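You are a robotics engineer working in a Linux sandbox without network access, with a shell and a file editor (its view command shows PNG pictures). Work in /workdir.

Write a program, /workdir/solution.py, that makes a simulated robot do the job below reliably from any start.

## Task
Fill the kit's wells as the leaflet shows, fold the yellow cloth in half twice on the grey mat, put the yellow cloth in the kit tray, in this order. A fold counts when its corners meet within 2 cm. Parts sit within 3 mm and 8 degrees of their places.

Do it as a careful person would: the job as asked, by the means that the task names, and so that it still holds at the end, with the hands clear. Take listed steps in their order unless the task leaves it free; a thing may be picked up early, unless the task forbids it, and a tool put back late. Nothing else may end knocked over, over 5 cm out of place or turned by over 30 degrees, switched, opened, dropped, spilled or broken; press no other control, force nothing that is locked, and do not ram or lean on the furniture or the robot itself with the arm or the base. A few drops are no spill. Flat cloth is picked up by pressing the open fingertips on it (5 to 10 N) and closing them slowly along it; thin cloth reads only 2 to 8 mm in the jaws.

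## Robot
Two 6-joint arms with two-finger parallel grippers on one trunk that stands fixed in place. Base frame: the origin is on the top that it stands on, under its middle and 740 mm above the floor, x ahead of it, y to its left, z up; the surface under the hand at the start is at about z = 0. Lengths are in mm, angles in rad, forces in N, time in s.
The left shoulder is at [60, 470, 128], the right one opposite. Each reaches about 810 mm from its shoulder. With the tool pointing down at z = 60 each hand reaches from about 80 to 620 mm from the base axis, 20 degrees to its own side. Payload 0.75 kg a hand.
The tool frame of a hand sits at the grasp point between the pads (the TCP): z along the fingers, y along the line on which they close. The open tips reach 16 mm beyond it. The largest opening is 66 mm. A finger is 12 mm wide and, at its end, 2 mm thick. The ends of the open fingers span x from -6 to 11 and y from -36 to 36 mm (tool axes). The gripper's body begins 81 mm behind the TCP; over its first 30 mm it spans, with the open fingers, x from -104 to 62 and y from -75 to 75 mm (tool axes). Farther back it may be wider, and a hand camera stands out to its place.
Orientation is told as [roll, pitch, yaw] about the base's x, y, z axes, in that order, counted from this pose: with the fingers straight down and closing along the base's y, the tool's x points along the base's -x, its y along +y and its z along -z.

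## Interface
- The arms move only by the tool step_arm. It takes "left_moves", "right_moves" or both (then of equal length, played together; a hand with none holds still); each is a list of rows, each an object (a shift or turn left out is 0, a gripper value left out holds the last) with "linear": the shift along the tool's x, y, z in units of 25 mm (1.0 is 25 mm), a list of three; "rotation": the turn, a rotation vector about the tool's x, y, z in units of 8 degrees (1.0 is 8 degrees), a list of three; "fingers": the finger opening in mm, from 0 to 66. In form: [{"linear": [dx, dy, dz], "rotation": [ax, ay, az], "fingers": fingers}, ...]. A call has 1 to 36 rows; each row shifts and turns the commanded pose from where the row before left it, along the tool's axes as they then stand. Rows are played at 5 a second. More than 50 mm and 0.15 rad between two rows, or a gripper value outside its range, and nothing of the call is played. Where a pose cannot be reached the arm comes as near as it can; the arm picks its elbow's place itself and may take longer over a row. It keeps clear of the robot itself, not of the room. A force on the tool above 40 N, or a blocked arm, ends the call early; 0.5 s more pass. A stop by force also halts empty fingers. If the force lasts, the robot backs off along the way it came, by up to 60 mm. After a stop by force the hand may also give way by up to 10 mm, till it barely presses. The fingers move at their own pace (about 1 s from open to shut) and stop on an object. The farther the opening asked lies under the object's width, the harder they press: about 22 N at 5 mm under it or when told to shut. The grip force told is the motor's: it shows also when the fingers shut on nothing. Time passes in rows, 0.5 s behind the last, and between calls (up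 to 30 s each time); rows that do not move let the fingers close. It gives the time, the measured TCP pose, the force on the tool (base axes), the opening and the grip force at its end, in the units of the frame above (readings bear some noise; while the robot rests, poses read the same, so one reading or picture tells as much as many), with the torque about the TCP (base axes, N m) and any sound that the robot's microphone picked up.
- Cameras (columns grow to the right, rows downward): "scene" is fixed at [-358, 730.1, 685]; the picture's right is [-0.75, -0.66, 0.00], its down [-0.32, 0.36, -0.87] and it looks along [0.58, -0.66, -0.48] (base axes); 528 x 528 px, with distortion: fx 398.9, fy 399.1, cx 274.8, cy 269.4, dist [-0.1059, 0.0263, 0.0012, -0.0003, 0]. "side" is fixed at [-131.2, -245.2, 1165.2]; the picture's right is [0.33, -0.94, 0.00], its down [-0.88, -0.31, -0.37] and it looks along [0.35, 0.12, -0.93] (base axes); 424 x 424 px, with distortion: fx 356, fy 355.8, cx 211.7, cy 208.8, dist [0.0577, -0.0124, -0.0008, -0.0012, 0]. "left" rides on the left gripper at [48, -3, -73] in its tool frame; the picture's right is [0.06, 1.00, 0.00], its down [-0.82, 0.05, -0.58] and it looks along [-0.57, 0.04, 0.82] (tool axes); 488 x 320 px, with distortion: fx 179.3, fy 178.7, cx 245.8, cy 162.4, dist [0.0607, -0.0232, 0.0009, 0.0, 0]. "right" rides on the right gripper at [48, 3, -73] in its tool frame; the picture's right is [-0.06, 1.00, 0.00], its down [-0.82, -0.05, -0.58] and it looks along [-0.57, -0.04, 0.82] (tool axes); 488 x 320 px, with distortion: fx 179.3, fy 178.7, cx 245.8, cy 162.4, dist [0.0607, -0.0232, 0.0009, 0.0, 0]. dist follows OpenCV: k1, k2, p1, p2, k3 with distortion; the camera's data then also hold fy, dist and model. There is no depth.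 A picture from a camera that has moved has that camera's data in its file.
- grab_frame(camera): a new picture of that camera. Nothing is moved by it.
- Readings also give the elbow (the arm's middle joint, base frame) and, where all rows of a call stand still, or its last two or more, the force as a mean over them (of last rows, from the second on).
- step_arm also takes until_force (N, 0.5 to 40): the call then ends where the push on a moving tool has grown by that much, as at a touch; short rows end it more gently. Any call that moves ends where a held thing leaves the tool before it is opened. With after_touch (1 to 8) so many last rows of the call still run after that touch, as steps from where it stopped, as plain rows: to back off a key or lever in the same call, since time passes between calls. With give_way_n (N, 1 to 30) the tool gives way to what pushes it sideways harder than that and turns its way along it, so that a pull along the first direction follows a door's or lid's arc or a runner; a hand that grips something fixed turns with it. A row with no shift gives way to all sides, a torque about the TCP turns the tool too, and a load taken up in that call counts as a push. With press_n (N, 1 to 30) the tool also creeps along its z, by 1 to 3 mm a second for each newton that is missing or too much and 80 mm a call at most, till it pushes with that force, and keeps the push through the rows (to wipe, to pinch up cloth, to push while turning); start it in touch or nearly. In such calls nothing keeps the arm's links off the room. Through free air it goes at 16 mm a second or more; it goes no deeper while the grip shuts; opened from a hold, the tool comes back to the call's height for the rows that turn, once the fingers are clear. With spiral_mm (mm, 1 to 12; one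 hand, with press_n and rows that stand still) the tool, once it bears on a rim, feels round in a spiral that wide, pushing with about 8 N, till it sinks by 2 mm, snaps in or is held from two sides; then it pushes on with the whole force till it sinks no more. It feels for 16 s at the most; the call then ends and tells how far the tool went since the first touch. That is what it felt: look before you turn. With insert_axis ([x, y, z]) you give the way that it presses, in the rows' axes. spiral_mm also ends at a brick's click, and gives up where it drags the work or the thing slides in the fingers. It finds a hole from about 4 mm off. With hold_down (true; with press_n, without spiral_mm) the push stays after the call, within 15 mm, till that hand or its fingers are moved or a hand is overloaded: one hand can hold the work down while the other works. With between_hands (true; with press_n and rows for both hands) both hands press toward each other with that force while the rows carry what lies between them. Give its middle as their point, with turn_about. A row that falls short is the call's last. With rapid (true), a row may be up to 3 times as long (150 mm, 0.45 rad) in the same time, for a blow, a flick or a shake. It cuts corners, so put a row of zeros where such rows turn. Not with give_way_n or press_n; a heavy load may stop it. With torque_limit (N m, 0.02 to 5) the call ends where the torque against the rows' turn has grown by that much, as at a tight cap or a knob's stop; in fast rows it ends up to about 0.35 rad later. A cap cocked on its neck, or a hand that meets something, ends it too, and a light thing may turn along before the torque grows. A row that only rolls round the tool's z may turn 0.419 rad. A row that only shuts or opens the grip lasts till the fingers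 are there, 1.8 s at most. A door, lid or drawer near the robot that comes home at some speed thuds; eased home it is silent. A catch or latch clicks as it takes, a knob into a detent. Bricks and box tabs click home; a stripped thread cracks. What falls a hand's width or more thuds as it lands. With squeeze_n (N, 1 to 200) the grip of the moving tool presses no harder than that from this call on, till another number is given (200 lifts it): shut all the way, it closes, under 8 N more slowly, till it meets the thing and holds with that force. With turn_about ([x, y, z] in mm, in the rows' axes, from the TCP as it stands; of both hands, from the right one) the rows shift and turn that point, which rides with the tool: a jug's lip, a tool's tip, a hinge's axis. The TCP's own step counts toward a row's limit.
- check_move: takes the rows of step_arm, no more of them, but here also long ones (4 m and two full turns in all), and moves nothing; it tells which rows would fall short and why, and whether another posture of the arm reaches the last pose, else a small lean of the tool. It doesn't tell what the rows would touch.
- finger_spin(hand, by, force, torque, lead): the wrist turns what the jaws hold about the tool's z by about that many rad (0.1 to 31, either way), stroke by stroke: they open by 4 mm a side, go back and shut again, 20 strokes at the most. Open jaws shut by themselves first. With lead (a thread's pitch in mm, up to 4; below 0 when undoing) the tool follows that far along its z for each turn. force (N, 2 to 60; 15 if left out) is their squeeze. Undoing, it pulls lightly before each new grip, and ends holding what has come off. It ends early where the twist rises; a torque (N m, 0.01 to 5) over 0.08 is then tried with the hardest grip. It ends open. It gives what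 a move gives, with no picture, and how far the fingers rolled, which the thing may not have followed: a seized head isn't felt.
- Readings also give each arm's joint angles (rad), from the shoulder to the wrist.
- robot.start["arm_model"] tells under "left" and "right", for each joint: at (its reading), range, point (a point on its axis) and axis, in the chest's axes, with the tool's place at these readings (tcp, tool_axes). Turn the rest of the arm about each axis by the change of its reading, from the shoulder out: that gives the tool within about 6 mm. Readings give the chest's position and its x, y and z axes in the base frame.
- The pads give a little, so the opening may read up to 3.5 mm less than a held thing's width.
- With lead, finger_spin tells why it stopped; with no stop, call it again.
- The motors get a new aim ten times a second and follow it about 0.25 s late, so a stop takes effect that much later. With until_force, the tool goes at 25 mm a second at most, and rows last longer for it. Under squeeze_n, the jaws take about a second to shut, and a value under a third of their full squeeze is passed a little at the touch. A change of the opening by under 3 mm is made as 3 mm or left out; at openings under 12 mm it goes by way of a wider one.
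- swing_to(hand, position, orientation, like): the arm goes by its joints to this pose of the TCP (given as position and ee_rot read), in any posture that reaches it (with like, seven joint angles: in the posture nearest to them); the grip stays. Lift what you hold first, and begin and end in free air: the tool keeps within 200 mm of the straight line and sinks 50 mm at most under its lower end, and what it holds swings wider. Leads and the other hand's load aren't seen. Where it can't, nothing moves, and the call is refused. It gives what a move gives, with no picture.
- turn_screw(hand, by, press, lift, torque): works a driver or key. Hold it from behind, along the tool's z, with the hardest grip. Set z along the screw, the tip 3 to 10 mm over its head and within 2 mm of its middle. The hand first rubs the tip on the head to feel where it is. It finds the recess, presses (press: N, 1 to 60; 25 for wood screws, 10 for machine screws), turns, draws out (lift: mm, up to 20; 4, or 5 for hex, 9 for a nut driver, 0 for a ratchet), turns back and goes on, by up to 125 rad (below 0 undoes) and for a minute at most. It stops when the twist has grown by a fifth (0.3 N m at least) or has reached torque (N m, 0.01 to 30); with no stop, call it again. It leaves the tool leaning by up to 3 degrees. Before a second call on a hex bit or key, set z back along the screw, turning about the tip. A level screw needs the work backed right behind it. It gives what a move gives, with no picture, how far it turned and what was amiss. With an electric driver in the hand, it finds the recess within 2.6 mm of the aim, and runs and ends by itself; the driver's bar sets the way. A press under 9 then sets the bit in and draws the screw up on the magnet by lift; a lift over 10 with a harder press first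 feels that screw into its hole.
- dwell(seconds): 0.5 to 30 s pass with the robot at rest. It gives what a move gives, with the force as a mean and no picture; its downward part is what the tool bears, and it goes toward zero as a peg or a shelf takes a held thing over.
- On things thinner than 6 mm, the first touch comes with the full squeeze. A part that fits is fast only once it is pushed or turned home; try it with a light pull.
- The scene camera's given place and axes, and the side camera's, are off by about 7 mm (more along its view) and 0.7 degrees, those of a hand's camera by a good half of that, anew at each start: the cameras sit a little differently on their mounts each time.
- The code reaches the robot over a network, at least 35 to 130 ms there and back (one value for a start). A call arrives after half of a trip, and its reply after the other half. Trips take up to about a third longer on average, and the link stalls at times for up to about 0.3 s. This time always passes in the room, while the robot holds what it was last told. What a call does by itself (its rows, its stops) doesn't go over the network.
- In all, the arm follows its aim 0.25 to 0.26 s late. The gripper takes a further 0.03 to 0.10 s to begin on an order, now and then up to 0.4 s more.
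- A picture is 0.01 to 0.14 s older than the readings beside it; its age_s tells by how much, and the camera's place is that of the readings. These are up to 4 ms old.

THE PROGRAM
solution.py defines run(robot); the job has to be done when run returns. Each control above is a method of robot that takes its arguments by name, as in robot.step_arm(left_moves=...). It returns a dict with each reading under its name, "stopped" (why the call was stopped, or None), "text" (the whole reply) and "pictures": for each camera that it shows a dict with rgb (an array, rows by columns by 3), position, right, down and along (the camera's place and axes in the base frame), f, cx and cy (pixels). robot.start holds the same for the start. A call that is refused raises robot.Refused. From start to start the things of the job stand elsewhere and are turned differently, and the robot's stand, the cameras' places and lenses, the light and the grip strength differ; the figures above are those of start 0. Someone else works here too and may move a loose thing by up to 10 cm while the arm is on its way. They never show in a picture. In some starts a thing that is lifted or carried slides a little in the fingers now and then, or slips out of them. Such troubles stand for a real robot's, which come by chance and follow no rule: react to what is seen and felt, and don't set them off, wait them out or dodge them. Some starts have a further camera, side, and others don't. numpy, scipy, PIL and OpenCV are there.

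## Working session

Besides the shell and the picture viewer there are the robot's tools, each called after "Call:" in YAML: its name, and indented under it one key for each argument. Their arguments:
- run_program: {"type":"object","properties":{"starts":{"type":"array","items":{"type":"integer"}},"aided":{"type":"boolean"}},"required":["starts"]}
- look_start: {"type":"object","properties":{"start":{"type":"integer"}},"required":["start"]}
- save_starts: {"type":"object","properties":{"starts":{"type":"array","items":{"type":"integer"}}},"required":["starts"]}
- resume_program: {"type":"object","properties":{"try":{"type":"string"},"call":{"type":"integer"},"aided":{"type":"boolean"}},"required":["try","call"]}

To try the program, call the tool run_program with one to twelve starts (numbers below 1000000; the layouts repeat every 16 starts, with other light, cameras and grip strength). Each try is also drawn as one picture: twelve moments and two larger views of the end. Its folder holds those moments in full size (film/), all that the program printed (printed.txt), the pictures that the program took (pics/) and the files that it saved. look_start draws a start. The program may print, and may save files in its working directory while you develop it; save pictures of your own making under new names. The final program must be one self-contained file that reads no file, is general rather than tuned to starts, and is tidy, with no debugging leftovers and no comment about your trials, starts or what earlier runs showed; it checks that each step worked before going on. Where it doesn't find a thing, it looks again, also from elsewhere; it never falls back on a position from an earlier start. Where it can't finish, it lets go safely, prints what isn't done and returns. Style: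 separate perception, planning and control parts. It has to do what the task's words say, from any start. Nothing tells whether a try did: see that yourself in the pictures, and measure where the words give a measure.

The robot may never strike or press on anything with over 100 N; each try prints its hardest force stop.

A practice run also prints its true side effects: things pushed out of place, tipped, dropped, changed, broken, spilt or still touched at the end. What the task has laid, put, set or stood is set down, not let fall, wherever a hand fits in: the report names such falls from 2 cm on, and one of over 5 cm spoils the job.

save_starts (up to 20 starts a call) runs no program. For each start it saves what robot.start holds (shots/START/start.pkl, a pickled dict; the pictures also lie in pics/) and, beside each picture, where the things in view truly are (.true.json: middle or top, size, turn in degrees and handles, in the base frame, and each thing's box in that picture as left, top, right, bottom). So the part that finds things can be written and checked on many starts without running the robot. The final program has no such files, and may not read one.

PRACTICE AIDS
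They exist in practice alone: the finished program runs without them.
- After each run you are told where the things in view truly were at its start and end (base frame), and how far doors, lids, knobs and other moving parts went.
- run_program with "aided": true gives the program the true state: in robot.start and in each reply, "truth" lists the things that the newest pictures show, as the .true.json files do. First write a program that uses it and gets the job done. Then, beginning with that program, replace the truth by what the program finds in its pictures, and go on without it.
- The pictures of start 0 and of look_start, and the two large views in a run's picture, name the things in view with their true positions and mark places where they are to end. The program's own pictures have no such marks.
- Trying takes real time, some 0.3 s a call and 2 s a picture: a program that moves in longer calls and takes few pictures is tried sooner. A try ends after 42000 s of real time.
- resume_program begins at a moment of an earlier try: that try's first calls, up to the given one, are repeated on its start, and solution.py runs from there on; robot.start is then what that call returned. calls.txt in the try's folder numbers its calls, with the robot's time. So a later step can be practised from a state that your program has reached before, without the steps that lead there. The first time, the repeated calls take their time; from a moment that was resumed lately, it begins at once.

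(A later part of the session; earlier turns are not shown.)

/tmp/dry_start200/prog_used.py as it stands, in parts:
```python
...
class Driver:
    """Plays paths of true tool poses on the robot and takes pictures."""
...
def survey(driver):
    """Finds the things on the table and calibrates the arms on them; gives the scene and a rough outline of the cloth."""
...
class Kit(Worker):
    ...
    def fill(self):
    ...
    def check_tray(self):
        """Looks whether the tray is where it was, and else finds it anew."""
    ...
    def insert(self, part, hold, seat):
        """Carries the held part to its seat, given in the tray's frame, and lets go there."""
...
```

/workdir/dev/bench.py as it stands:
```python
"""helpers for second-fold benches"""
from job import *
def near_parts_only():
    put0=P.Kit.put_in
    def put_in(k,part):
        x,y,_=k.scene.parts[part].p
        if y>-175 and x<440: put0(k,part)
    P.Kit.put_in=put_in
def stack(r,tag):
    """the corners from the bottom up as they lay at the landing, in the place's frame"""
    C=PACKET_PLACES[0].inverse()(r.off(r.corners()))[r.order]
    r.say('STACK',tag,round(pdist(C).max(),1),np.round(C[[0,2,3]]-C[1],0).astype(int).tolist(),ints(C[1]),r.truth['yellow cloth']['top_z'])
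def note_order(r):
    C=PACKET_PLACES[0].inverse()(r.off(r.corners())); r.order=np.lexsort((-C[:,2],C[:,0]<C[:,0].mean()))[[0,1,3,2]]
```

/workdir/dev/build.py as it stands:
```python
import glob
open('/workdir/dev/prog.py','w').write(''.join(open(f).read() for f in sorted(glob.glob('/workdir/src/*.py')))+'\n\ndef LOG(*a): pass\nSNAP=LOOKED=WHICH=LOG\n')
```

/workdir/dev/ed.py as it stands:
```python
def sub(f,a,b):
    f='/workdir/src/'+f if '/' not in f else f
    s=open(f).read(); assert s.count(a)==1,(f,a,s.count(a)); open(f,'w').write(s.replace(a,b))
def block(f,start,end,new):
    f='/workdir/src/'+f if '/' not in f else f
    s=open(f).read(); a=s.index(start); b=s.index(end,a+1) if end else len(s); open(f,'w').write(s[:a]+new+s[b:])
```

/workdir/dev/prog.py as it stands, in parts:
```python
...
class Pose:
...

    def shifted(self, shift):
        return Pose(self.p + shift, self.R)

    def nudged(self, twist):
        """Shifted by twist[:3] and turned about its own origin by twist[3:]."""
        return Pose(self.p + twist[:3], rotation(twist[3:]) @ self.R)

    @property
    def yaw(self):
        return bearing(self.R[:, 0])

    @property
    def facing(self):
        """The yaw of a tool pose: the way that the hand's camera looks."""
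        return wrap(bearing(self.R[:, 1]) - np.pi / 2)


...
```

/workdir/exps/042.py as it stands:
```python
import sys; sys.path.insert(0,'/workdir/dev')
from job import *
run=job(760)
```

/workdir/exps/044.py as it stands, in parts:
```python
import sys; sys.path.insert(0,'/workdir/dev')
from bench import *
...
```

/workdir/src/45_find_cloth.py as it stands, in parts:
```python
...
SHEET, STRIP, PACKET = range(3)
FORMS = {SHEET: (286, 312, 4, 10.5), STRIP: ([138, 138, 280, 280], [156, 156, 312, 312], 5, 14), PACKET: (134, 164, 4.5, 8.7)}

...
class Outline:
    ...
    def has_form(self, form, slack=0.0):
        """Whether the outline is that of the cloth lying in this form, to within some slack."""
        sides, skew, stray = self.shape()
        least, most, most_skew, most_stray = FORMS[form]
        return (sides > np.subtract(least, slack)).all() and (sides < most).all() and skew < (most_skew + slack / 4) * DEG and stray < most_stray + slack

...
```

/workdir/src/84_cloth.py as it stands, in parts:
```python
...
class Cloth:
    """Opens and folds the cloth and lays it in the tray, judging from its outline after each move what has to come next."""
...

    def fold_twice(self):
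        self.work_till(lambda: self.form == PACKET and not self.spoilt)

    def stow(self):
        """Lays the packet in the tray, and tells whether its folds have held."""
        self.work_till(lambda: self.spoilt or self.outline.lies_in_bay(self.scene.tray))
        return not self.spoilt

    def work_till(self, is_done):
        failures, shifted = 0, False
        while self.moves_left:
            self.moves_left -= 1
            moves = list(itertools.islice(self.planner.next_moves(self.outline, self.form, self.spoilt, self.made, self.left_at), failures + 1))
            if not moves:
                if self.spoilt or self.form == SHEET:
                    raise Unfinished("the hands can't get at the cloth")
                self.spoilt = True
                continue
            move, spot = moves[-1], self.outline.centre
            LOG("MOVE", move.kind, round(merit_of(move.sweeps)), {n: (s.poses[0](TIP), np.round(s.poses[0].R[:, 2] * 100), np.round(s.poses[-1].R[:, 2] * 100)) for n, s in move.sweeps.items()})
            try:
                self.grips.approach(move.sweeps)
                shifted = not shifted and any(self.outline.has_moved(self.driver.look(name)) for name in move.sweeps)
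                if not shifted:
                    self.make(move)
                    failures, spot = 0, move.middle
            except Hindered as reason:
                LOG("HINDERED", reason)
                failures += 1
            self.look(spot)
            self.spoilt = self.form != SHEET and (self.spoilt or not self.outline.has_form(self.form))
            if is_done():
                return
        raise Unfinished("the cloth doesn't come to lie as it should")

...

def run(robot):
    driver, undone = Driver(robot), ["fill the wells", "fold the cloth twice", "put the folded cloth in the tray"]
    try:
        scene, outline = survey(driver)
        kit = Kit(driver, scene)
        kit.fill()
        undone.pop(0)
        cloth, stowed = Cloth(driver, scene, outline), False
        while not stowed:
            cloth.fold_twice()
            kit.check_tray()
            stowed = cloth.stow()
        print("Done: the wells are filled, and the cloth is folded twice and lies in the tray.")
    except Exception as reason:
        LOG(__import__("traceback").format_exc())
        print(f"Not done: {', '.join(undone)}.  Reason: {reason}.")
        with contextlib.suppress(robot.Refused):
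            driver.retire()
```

```bash
cd /workdir && cat src/50_paths.py
```

```text
# ======================================================================================
# Planning: paths
# ======================================================================================

def between(arm, start, end):
    """A function that gives the poses on the straight way from start (0) to end (1), and the turn on it.

    The tool spins about its own axis the way round that the wrist allows.
    """
    swing = np.cross(start.R[:, 2], end.R[:, 2])
    swing = unit(swing) * np.arctan2(norm(swing), start.R[:, 2] @ end.R[:, 2])
    spin = rotation_vector((rotation(swing) @ start.R).T @ end.R)[2]
    first, last = arm.joints(start), arm.joints(end)
    allowed = (last[5] - first[5]) - (last[0] - first[0])
    spin += 2 * np.pi * np.round((allowed - spin) / (2 * np.pi))

    def pose(share):
        return Pose(start.p + share * (end.p - start.p), rotation(share * swing) @ start.R @ rotation(share * spin * Z))
    return pose, np.hypot(norm(swing), spin)


def nearest_on_path(poses, point):
    """The pose on the lines through these poses that lies nearest to a point."""
    options = []
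    for start, end in zip(poses, poses[1:]):
        line = end.p - start.p
        share = np.clip((point - start.p) @ line / max(line @ line, 1e-9), 0, 1)
        options.append(Pose(start.p + share * line, start.R @ rotation(share * rotation_vector(start.R.T @ end.R))))
    return min(options, key=lambda pose: norm(pose.p - point))


def joint_paths(arms, routes, speed):
    """Joint angles for each row of routes that are passed together, leg by leg, easing in and out."""
    count = max(len(route) for route in routes.values())
    routes = {name: route + route[-1:] * (count - len(route)) for name, route in routes.items()}
    legs, rows = [], []
    for index in range(count - 1):
        ways = {name: between(arms[name], *route[index:index + 2]) for name, route in routes.items()}
        length = max(norm(route[index + 1].p - route[index].p) for route in routes.values())
        legs.append({name: way[0] for name, way in ways.items()})
        rows.append(max(length / min(speed / 5, 42), max(way[1] for way in ways.values()) / 0.12, 1e-6))
    ends = np.r_[0, np.cumsum(rows)]
    pace = np.ones(int(np.ceil(ends[-1])) + (ends[-1] > 1))
    pace[[0, -1]] = 0.5
    paths = {name: [] for name in routes}
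    for time in np.cumsum(pace) / pace.sum() * ends[-1]:
        index = min(np.searchsorted(ends, time) - 1, count - 2)
        for name, path in paths.items():
            path.append(arms[name].joints(legs[index][name]((time - ends[index]) / rows[index])))
    return paths


# ======================================================================================
# Planning: keeping clear of things
# ======================================================================================

# The robot's own mast and arm feet: x, y, radius and height.
ROBOT_FOOTPRINTS = [(0, 0, 51, 42), (0, 0, 45, 120), (-18, 0, 38, 600), (60, 470, 108, 18), (60, -470, 108, 18),
                    (60, 470, 80, 200), (60, -470, 80, 200)]


def round_things(scene, points, margin, without):
    """Upright cylinders, as x, y, radius and height, that make up the robot and the parts within a margin of the points."""
    discs = list(ROBOT_FOOTPRINTS)
    for part, pose in scene.parts.items():
        if part not in without:
            lean = norm(pose.R[:2, 2])
            for z in np.linspace(part.height, 0, 9):
                radius = max(part.radius_at(z - 8 * (z > 8)), 5)
                discs.append((*pose(z * Z)[:2], radius, pose(z * Z)[2] + lean * radius))
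    discs = np.array(discs, float)
    outside = np.maximum(points.min(0)[:2] - discs[:, :2], discs[:, :2] - points.max(0)[:2]).max(1)
    return discs[(outside < discs[:, 2] + margin) & (points[:, 2].min() < discs[:, 3] + margin)]


def needed_lift(scene, points, margin, without=()):
    """How far each set of points has to rise to keep a margin from all on the table."""
    flat = points.reshape(-1, 3)
    top = np.full(len(flat), -float(margin))
    if scene.tray not in without:
        on_tray = (abs(scene.tray.inverse()(flat)[:, :2]) < TRAY_RIM[:2] + margin).all(1)
        top[on_tray] = TRAY_RIM[2]
    x, y, _ = abs(scene.leaflet.inverse()(flat)).T - (margin + 4)
    top = np.maximum(top, np.where((y < LEAFLET_HALF[1]) & (x < LEAFLET_HALF[0]), LEAFLET_HEIGHT * (1 - np.maximum(x, 0) / LEAFLET_HALF[0]), -margin))
    for x, y, radius, height in round_things(scene, flat, margin, without):
        near = (flat[:, 0] - x) ** 2 + (flat[:, 1] - y) ** 2 < (radius + margin) ** 2
        top[near] = np.maximum(top[near], height)
    return np.maximum(top + margin - flat[:, 2], 0).reshape(points.shape[:-1]).max(-1)


def room_for(scene, points, without=(), most=16.0):
    """The margin, from 0 to most, that each set of points keeps from all on the table; 0 too if it dips into the table."""
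    flat = points.reshape(-1, 3)
    z = flat[:, 2]
    room = np.where(z < 0, 0, most)
    if scene.tray not in without:
        x, y, _ = local = scene.tray.inverse()(flat).T
        in_bay = np.min([TRAY_INSIDE[0] + x, FOAM_FRONT - x, TRAY_INSIDE[1] - abs(y)], 0) * (z > TRAY_FLOOR)
        room = np.minimum(room, np.maximum((abs(local.T) - TRAY_RIM).max(1), in_bay))
    x, y, _ = abs(scene.leaflet.inverse()(flat)).T - 4
    slope = LEAFLET_HEIGHT / LEAFLET_HALF[0]
    room = np.minimum(room, np.max([y - LEAFLET_HALF[1], z - LEAFLET_HEIGHT, (z - LEAFLET_HEIGHT + slope * x) / np.hypot(1, slope)], 0))
    for x, y, radius, height in round_things(scene, flat, most, without):
        room = np.minimum(room, np.maximum(np.hypot(flat[:, 0] - x, flat[:, 1] - y) - radius, z - height))
    return np.maximum(room, 0).reshape(points.shape[:-1]).min(-1)


def room_beside(other, surfaces, most=16.0):
    """The same for the margin of each of an arm's surfaces from the other arm's, both as they are and as the robot takes them."""
    distances = [cKDTree(other[kind]).query(surfaces[..., kind, :, :], distance_upper_bound=most + 15)[0].min(-1) for kind in (0, 1)]
    return np.clip(np.min(distances, 0) - 14, 0, most)


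def route_over(arm, scene, start, end, body, margin, without=(), via=None):
    """Poses from above start to above end, as low as the points of body, in the tool frame, can pass."""
    way, turn = between(arm, start, end)
    shares = np.linspace(0, 1, 3 + int(max(norm(end.p - start.p), 100 * turn) / 15))
    bend = np.zeros(3) if via is None else via
    poses = [way(share).shifted(np.sin(np.pi * share) * bend) for share in shares]
    lifts = needed_lift(scene, np.array([pose(body) for pose in poses]), margin, without)
    heights = np.array([pose.p[2] for pose in poses]) + lifts
    apart = np.maximum(abs(np.arange(len(poses))[:, None] - np.arange(len(poses))) - 2, 0)
    heights = (heights - 18 * apart).max(1)
    return [Pose(at_height(pose.p, z), pose.R) for pose, z in zip(poses, heights)]


def lowest_route(arm, scene, start, end, body, margin, without=()):
    """Of the straight route and some bent ones within reach, the one that stays lowest."""
    aside = unit(np.cross(end.p - start.p, Z))
    routes = [route_over(arm, scene, start, end, body, margin, without, bend * aside) for bend in (0, 25, -25, 50, -50, 85, -85)]

    def cost(route):
        points = np.array([pose.p for pose in route])
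        beyond_reach = min(arm.margin(arm.joints(pose)) for pose in route) < 0
        return 1e3 * beyond_reach + points[:, 2].max() + points[:, 2].mean() + 0.1 * norm(np.diff(points, axis=0)).sum()
    return min(routes, key=cost)


def swing_rows(arm, postures):
    """Joint angles for each row of a swing that takes the joints evenly from each posture to the next."""
    rows = []
    for start, end in zip(postures, postures[1:]):
        poses = [arm.read_pose(q) for q in np.linspace(start, end, 13)]
        steps = [first.inverse() * second for first, second in zip(poses, poses[1:])]
        count = 12 * max(max(norm(step.p) / 42, norm(rotation_vector(step.R)) / 0.12) for step in steps)
        rows += list(np.linspace(start, end, int(count) + 2)[1:])
    return rows


def free_swing(arm, scene, start, end, body, other):
    """The rows of a swing from one posture to another, by way of higher and drawn-back poses if room needs that."""
    def retreat(q, rise, back, ahead):
        pose = arm.true_pose(q)
        return arm.within_reach(arm.joints(pose.shifted(rise * Z + ahead * X + back * unit((arm.shoulder - pose.p) * [1, 1, 0]))))

    def room(rows):
        surfaces = np.array([arm.surfaces(q, body) for q in rows])
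        return np.min([room_for(scene, surfaces[:, 0]), room_beside(other, surfaces), surfaces[:, 0, :, 2].min(1) - 30], 0).min()

    enough, best = min(room([start, end]), 14) - 1, (-np.inf, None)
    for first, last in sorted(itertools.product([(0, 0, 0), (70, 0, 0), (70, 90, 0), (160, 0, 0), (160, 160, 0), (60, 40, 120)], repeat=2), key=np.sum):
        rows = swing_rows(arm, [start] + [retreat(q, *way) for q, way in ((start, first), (end, last)) if any(way)] + [end])
        best = max(best, (room(rows), rows), key=lambda option: option[0])
        if best[0] >= enough:
            break
    if best[0] < min(enough, 3):
        raise Hindered("there is no clear way for a hand")
    return best[1]


# ======================================================================================
# Planning: grasps
# ======================================================================================

YAWS = np.arange(-180, 180, 15) * DEG


def open_gap(part):
    return min(2 * part.radius_at(part.grip_height) + 20, FULL_GAP)


def release_gap(part):
    return max(2 * part.radius_at(part.grip_height), 2 * part.radii[-1]) + 9


def merits(arm, scene, poses, gap, without):
    """How good each tool pose is, by its room and by the arm's ease there and above it; very low if impossible."""
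    room = room_for(scene, np.array([pose(hand_points(gap)) for pose in poses]), without)
    joints = np.array([arm.joints(pose) for pose in poses])
    ease = np.array([min(arm.margin(q), arm.margin(arm.joints(pose.shifted(70 * Z)))) for q, pose in zip(joints, poses)])
    return room + 12 * np.minimum(ease, 0.35) - 1e3 * ((room < 2) | (ease < 0.03)), joints


def plan_transfer(arm, scene, part):
    """The best tool pose to grasp a standing part with, and the part's pose in its well that goes with it."""
    standing, best = scene.parts[part], (-500, None, None)
    for pitch in np.array([0, -12, 12, -25, -38, -50]) * DEG:
        grasps = [tool_pose(standing(part.grip_height * Z), yaw, pitch) * Pose(-PAD) for yaw in YAWS]
        seats = [scene.tray * part.well * placed(0, 0, yaw) for yaw in YAWS]
        hold = tool_pose(part.grip_height * Z, 0, pitch) * Pose(-PAD)
        picking, from_joints = merits(arm, scene, grasps, open_gap(part), [part])
        placing, to_joints = merits(arm, scene, [seat * hold for seat in seats], release_gap(part), [part, scene.tray])
        merit = picking[:, None] + placing - 2 * abs(from_joints[:, 5:] - to_joints[:, 5]) - 10 * abs(pitch) - 0.5 * abs(to_joints[:, 5])
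        pick, place = np.unravel_index(merit.argmax(), merit.shape)
        if merit[pick, place] > best[0]:
            best = merit[pick, place], grasps[pick], seats[place]
    if best[1] is None:
        raise Unfinished(f"the hand can't get at the {part.name}")
    return best[1:]


# Spots from which views take in all the table that the right hand works on.
SEARCH_SPOTS = np.array([(380, -380, 0), (320, -60, 0), (150, -220, 0), (260, 120, 0), (330, -540, 0), (520, -330, 0)], float)


def lookouts(arm, spot):
    """Two tool poses from which the hand's camera sees a spot of the table from different sides."""
    outward, chosen = bearing(spot - arm.shoulder), []
    for turn in (-35 * DEG, 35 * DEG):
        options = [tool_pose(at_height(spot - back * heading(outward + turn * share), 215), outward + turn * share, pitch * DEG)
                   for back, pitch, share in ((30, 5, 1), (-40, 18, 1), (-110, 32, 1), (90, -10, 1), (160, -25, 0.6), (260, -35, 0.3))]
        chosen += [pose for pose in options if arm.margin(arm.joints(pose)) > 0.08 and norm((pose.p - arm.shoulder)[:2]) > 200][:1]
    return chosen
```

```bash
cd /workdir && cp -r src old/044 2>/dev/null; cat > /tmp/e.py <<'EOF'
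import sys; sys.path.insert(0,'/workdir/dev')
from ed import *
sub('45_find_cloth.py','PACKET: (134, 164, 4.5, 8.7)}','PACKET: (136, 162, 4.5, 5)}')
sub('84_cloth.py','''            self.spoilt = self.form != SHEET and (self.spoilt or not self.outline.has_form(self.form))
''','''            self.spoilt = self.form != SHEET and (self.spoilt or not self.outline.has_form(self.form, self.slack))
''')
sub('84_cloth.py','''    def fold_twice(self):
''','''    @property
    def slack(self):
        """How much less neat a fold may look, once half of the moves are used up."""
        return np.clip((self.MOST_MOVES / 2 - self.moves_left) / 4, 0, 4)

    def fold_twice(self):
''')
block('84_cloth.py','def run(robot):','    except Exception as reason:','''STEPS = ["fill the wells", "fold the cloth twice", "put the folded cloth in the tray"]


def run(robot):
    driver, done = Driver(robot), 0
    try:
        scene, outline = survey(driver)
        kit = Kit(driver, scene)
        kit.fill()
        done = 1
        cloth = Cloth(driver, scene, outline)
        while done < len(STEPS):
            cloth.fold_twice()
            done = 2
            kit.check_tray()
            done = 3 if cloth.stow() else 1
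        print("Done: the wells are filled, and the cloth is folded twice and lies in the tray.")
''')
sub('84_cloth.py',"{', '.join(undone)}","{', '.join(STEPS[done:])}")
EOF
python3 /tmp/e.py; cat dev/ed.py; tail -32 src/84_cloth.py
```

```text
def sub(f,a,b):
    f='/workdir/src/'+f if '/' not in f else f
    s=open(f).read(); assert s.count(a)==1,(f,a,s.count(a)); open(f,'w').write(s.replace(a,b))
def block(f,start,end,new):
    f='/workdir/src/'+f if '/' not in f else f
    s=open(f).read(); a=s.index(start); b=s.index(end,a+1) if end else len(s); open(f,'w').write(s[:a]+new+s[b:])
                break
            else:
                spot, unsure = self.outline.points[~self.outline.sure].mean(0), unsure + 1
        LOOKED(self, len(views))


# ======================================================================================
# The job as a whole
# ======================================================================================

STEPS = ["fill the wells", "fold the cloth twice", "put the folded cloth in the tray"]


def run(robot):
    driver, done = Driver(robot), 0
    try:
        scene, outline = survey(driver)
        kit = Kit(driver, scene)
        kit.fill()
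        done = 1
        cloth = Cloth(driver, scene, outline)
        while done < len(STEPS):
            cloth.fold_twice()
            done = 2
            kit.check_tray()
            done = 3 if cloth.stow() else 1
        print("Done: the wells are filled, and the cloth is folded twice and lies in the tray.")
    except Exception as reason:
        LOG(__import__("traceback").format_exc())
        print(f"Not done: {', '.join(STEPS[done:])}.  Reason: {reason}.")
        with contextlib.suppress(robot.Refused):
            driver.retire()
```

```bash
cd /workdir && sed -i 's/PACKET: (136, 162, 4.5, 5)}/PACKET: (134, 164, 4.5, 5)}/' src/45_find_cloth.py && python3 dev/build.py && (time python3 dev/dryjob.py 0 2>&1 | tail -15 | cut -c1-200) && python3 dev/final.py && grep -n -i -E "run [0-9]|trial|start [0-9]|debug|TODO" final.py; sed -n 1,60p dev/dryjob.py
```

```text
[82 130s] STACK both45 178.2 [[56, 100, 4], [-120, 72, -4], [2, 85, -4]] [-38, -79, 5] 63.0
[84 136s] STACK hang 178.2 [[56, 100, 4], [-120, 72, -4], [2, 85, -4]] [-38, -79, 5] 63.0
[85 141s] STACK left80 178.2 [[56, 100, 4], [-120, 72, -4], [2, 85, -4]] [-38, -79, 5] 63.0
[86 145s] not clear left0
[87 146s] STACK hang 178.2 [[56, 100, 4], [-120, 72, -4], [2, 85, -4]] [-38, -79, 5] 63.0
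[88 149s] STACK fast 178.2 [[56, 100, 4], [-120, 72, -4], [2, 85, -4]] [-38, -79, 5] 63.0
[90 153s] STACK hang 178.2 [[56, 100, 4], [-120, 72, -4], [2, 85, -4]] [-38, -79, 5] 63.0
[91 160s] STACK slow 178.2 [[56, 100, 4], [-120, 72, -4], [2, 85, -4]] [-38, -79, 5] 63.0
[93 165s] STACK hang 178.2 [[56, 100, 4], [-120, 72, -4], [2, 85, -4]] [-38, -79, 5] 63.0
[94 168s] STACK landed 178.2 [[56, 100, 4], [-120, 72, -4], [2, 85, -4]] [-38, -79, 5] 63.0
[108 185s] RESULT second fold pairs [56, 85, 115, 123, 140, 178] C [[-38, -72, 5], [-35, 13, 1], [18, 28, 9], [-158, 0, 1]] 63.0 | seen 24 [144, 144, 148, 148] 0.3 0.5 ok
[108 185s] STACK left 178.2 [[56, 100, 4], [-120, 72, -4], [2, 85, -4]] [-38, -79, 5] 63.0
[108 185s] time up
[108 185s] real 6

undefined []
unused []
2420 lines, longest 169
"""dryjob.py START: solution.py under its harness on the mock, with made-up outlines"""
import sys,os,json,glob; sys.path.insert(0,'/workdir/dev')
N=int(sys.argv[1]); os.makedirs(f'/tmp/dry_start{N}',exist_ok=True); os.chdir(f'/tmp/dry_start{N}')
from mock import *
k=N%16; arms,sc=pickle.load(open('/workdir/dev/scenes.pkl','rb'))[2]; sc.parts={p:sc.tray*p.well for p in PARTS}; sc.seated=list(PARTS)
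start=pickle.load(open(f'/workdir/shots/2/start.pkl','rb'))
start['truth']=[t for f in glob.glob(f'/workdir/shots/2/pics/*.true.json') for t in (lambda j: j if isinstance(j,list) else j.get('things',j.get('truth')))(json.load(open(f)))]
sq=ClothPlanner(arms,sc).square; flat=outline_of(sq*Pose([-25,-20,0])*placed(0,0,.3),148,148)
strip=outline_of(STRIP_PLACES[0]*Pose(-54*X),74,148); packet=outline_of(PACKET_PLACES[0]*Pose(-60*X),72,74)
heap=outline_of(sq*Pose([-75,-70,0]),70,70); after=dict(pull=flat,peel=outline_of(placed(297,304,80*DEG),148,76),shift=outline_of(placed(230,140,64*DEG),148,76),smooth=outline_of(gate_of(sc)*Pose([-115,-10,0]),74,74),stow=outline_of(sc.tray*Pose(-32*X),74,74)); after.update({'first fold':strip,'second fold':packet})
def survey(d):
    for n,h in d.hands.items(): h.arm=d.arms[n]=arms[n]
    d.move(PARKS); return sc,heap
last=[heap]; make0=Cloth.make
def make(c,m): make0(c,m); last[0]=after.get(m.kind,flat)
Cloth.make=make; P.survey=survey; Kit.fill=Kit.check_tray=lambda k: None; P.Outline=lambda *a: copy.copy(last[0])
g={}; exec(open('/workdir/solution.py').read(),g); g['run'](Mock(start))
print(''.join(l[:170].rstrip()+'\n' for l in open('log.txt') if not any(w in l for w in ('touch','PULL','pinched'))))
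real	0m6.663s
user	0m6.449s
sys	0m0.179s
```

```bash
cd /workdir && cp exps/042.py solution.py && python3 dev/dryjob.py 0 2>&1 | grep -E "MOVE|PRINT|Trace|Error|RESULT" | cut -c1-110; sed -n 1,40p dev/mock.py | cut -c1-200; diff <(sed 's/ *$//' final.py) <(cat src/*.py) | grep '^[<>]' | cut -c1-120 | head -50
```

```text
[9 8s] MOVE pull -4 {'left': (array([231.2, 151.2,   0.1]), array([   0.,    0., -100.]), array([   0.,    0.,
[25 28s] MOVE first fold -55 {'right': (array([262.6,  22.6,   0.1]), array([   0.,    0., -100.]), array([   
[55 75s] RESULT first fold pairs [56, 85, 115, 123, 140, 178] C [[-118, -21, 5], [-34, -25, 1], [-19, -78, 9],
[55 75s] MOVE second fold -95 {'right': (array([254.6,  78.3,   0.7]), array([-10.,   7., -99.]), array([-19.,
[89 126s] RESULT second fold pairs [56, 85, 115, 123, 140, 178] C [[-38, -81, 5], [-35, 4, 1], [18, 19, 9], [-
[89 126s] MOVE stow -17 {'right': (array([171.3,  44.7,   4.2]), array([ 11.,  14., -98.]), array([   0.,    0
[116 155s] RESULT stow pairs [56, 85, 115, 123, 140, 178] C [[-412, 89, 5], [-353, 150, 1], [-303, 125, 9], [-
[116 155s] PRINT Done: the wells are filled, and the cloth is folded twice and lies in the tray.
"""kinematic stand-in for the robot, to find exceptions without a sim"""
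import sys,pickle,copy; sys.path.insert(0,'/workdir/dev')
import numpy as np
import prog as P
from prog import *
class Mock:
    class Refused(Exception): pass
    def __init__(s,start):
        s.start=start; s.t=0; s.pose={}; s.gap={}; s.mount={}
        for n in ('left','right'):
            r,p,y=start[n+'_ee_rot']; s.pose[n]=tool_pose(start[n+'_position'],y,p,r); s.gap[n]=66.; s.mount[n]=s.pose[n].inverse()*View(start['pictures'][n]).read_pose
    def reply(s):
        d=dict(time=s.t,stopped=None,text='')
        for n,p in s.pose.items():
            d.update({n+'_position':p.p.tolist(),n+'_ee_rot':Rotation.from_matrix(p.R@POINTING_DOWN).as_euler('xyz').tolist(),n+'_finger_gap':max(s.gap[n],5.),n+'_wrist_force':[0,0,0],n+'_gripper_forc
        return d
    def step_arm(s,**kw):
        for n in s.pose:
            rows=kw.get(n+'_moves',[]); assert len(rows)<=36
            for row in rows:
                l,a=np.array(row.get('linear',[0,0,0.]))*25,np.array(row.get('rotation',[0,0,0.]))*8*DEG; assert norm(l)<=50 and norm(a)<=.15
                s.pose[n]=s.pose[n]*Pose(l,rotation(a)); s.gap[n]=row.get('fingers',s.gap[n])
        s.t+=.5+.2*max(len(kw.get(n+'_moves',[])) for n in s.pose); return s.reply()
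    def swing_to(s,hand,position,orientation): s.pose[hand]=tool_pose(position,*orientation[::-1]); return s.reply()
    def dwell(s,seconds): return s.reply()
    def grab_frame(s,camera):
        pic=dict(s.start['pictures'][camera])
        if camera in s.pose:
            c=s.pose[camera]*s.mount[camera]; pic.update(position=c.p.tolist(),right=c.R[:,0].tolist(),down=c.R[:,1].tolist(),along=c.R[:,2].tolist())
        return dict(s.reply(),pictures={camera:pic})
def outline_of(pose,hx,hy):
    o=Outline.__new__(Outline); o.origin=at_height(pose.p,1.5)-[400,400,0]; tips=pose([[-hx,-hy,0],[hx,-hy,0],[hx,hy,0],[-hx,hy,0]])
    o.mask=cv2.fillPoly(np.zeros((800,800),np.uint8),[np.int32(np.rint((tips-o.origin)[:,:2]))],1); c=cv2.findContours(o.mask,cv2.RETR_EXTERNAL,cv2.CHAIN_APPROX_NONE)[0][0]
    o.area=cv2.contourArea(c); o.centre=pose.p; o.points=o.origin*[1,1,0]+o.evened(c[::-1,0]); o.sure=np.ones(len(o.points),bool); o.has_moved=lambda v: False
    return o
>     LOG("mats", [(int(fit[0]), round(fit[1].p[0])) for fit in fits])
>         LOG("agreeing", agreeing.sum())
>     LOG("tray fit", agreeing, pose.p - tray.p)
>     LOG("seen", part.name, round(share, 2), count)
>         LOG("bare", seen.sum(), (values[seen] < 0.12).sum())
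>         LOG("not clear between")
>                 LOG("EDGE", sure, [(c.tip[:2], WHICH(c)) for c in (first, second)])
>                 LOG("PULL", corner.tip, shift, WHICH(corner), round(norm(point - corner.tip)))
>                 LOG("SHORT", [v for k, v in reply.items() if "out of reach" in k])
>                 LOG("awaits", [self.hands[name].gap for name in names])
>         LOG("touch", *[f"{name[0]} {(sweep.poses[0].inverse()(self.hands[name].pose(TIP)) - TIP) * [1, -sweep.side, -1
>             LOG("stands", *[f"{name[0]} {self.hands[name].pose(TIP) - sweep.poses[0](TIP)}" for name, sweep in sweeps.
>         SNAP(move.kind + " pinch")
>         SNAP(move.kind + " hang")
>         SNAP(move.kind + " land")
>         SNAP(move.kind + " left")
>             LOG("skim", *[f"{name[0]} z {self.hands[name].pose(hand_points(8))[:, 2].min():.1f} gap {self.hands[name].
>         SNAP("tent")
>         SNAP("tent down")
>         SNAP("clasp down")
>         LOG("pinched", *[f"{name[0]} {round(self.hands[name].force[2])}N gap {self.hands[name].gap}" for name in names
>             LOG("parts", [pose and pose.p for pose in found.values()])
<                 except Hindered:
>                 except Hindered as reason:
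>                     LOG("HINDERED", part.name, reason, self.hand.gap)
>             LOG("again", part.name, pose and pose.p)
>         LOG("aim", part.name, shift)
>         LOG("gripped", self.hand.gap, hold(part.grip_height * Z))
>             LOG("down", foot, hand.force, hand.gap)
>         LOG("held", seen.p - hold.p, rotation_vector(seen.R @ hold.R.T) / DEG, self.hand.gap)
>         LOG("lined", self.hand.pose(seen.p) - goal(seen.p))
>             LOG("MOVE", move.kind, round(merit_of(move.sweeps)), {n: (s.poses[0](TIP), np.round(s.poses[0].R[:, 2] * 1
<             except Hindered:
>             except Hindered as reason:
>                 LOG("HINDERED", reason)
>         LOOKED(self, len(views))
>         LOG(__import__("traceback").format_exc())
```

```bash
cd /workdir && cp final.py solution.py && cp final.py old/final_045.py && python3 -c "import ast;ast.parse(open('solution.py').read())"
```

```text
(no output)
```

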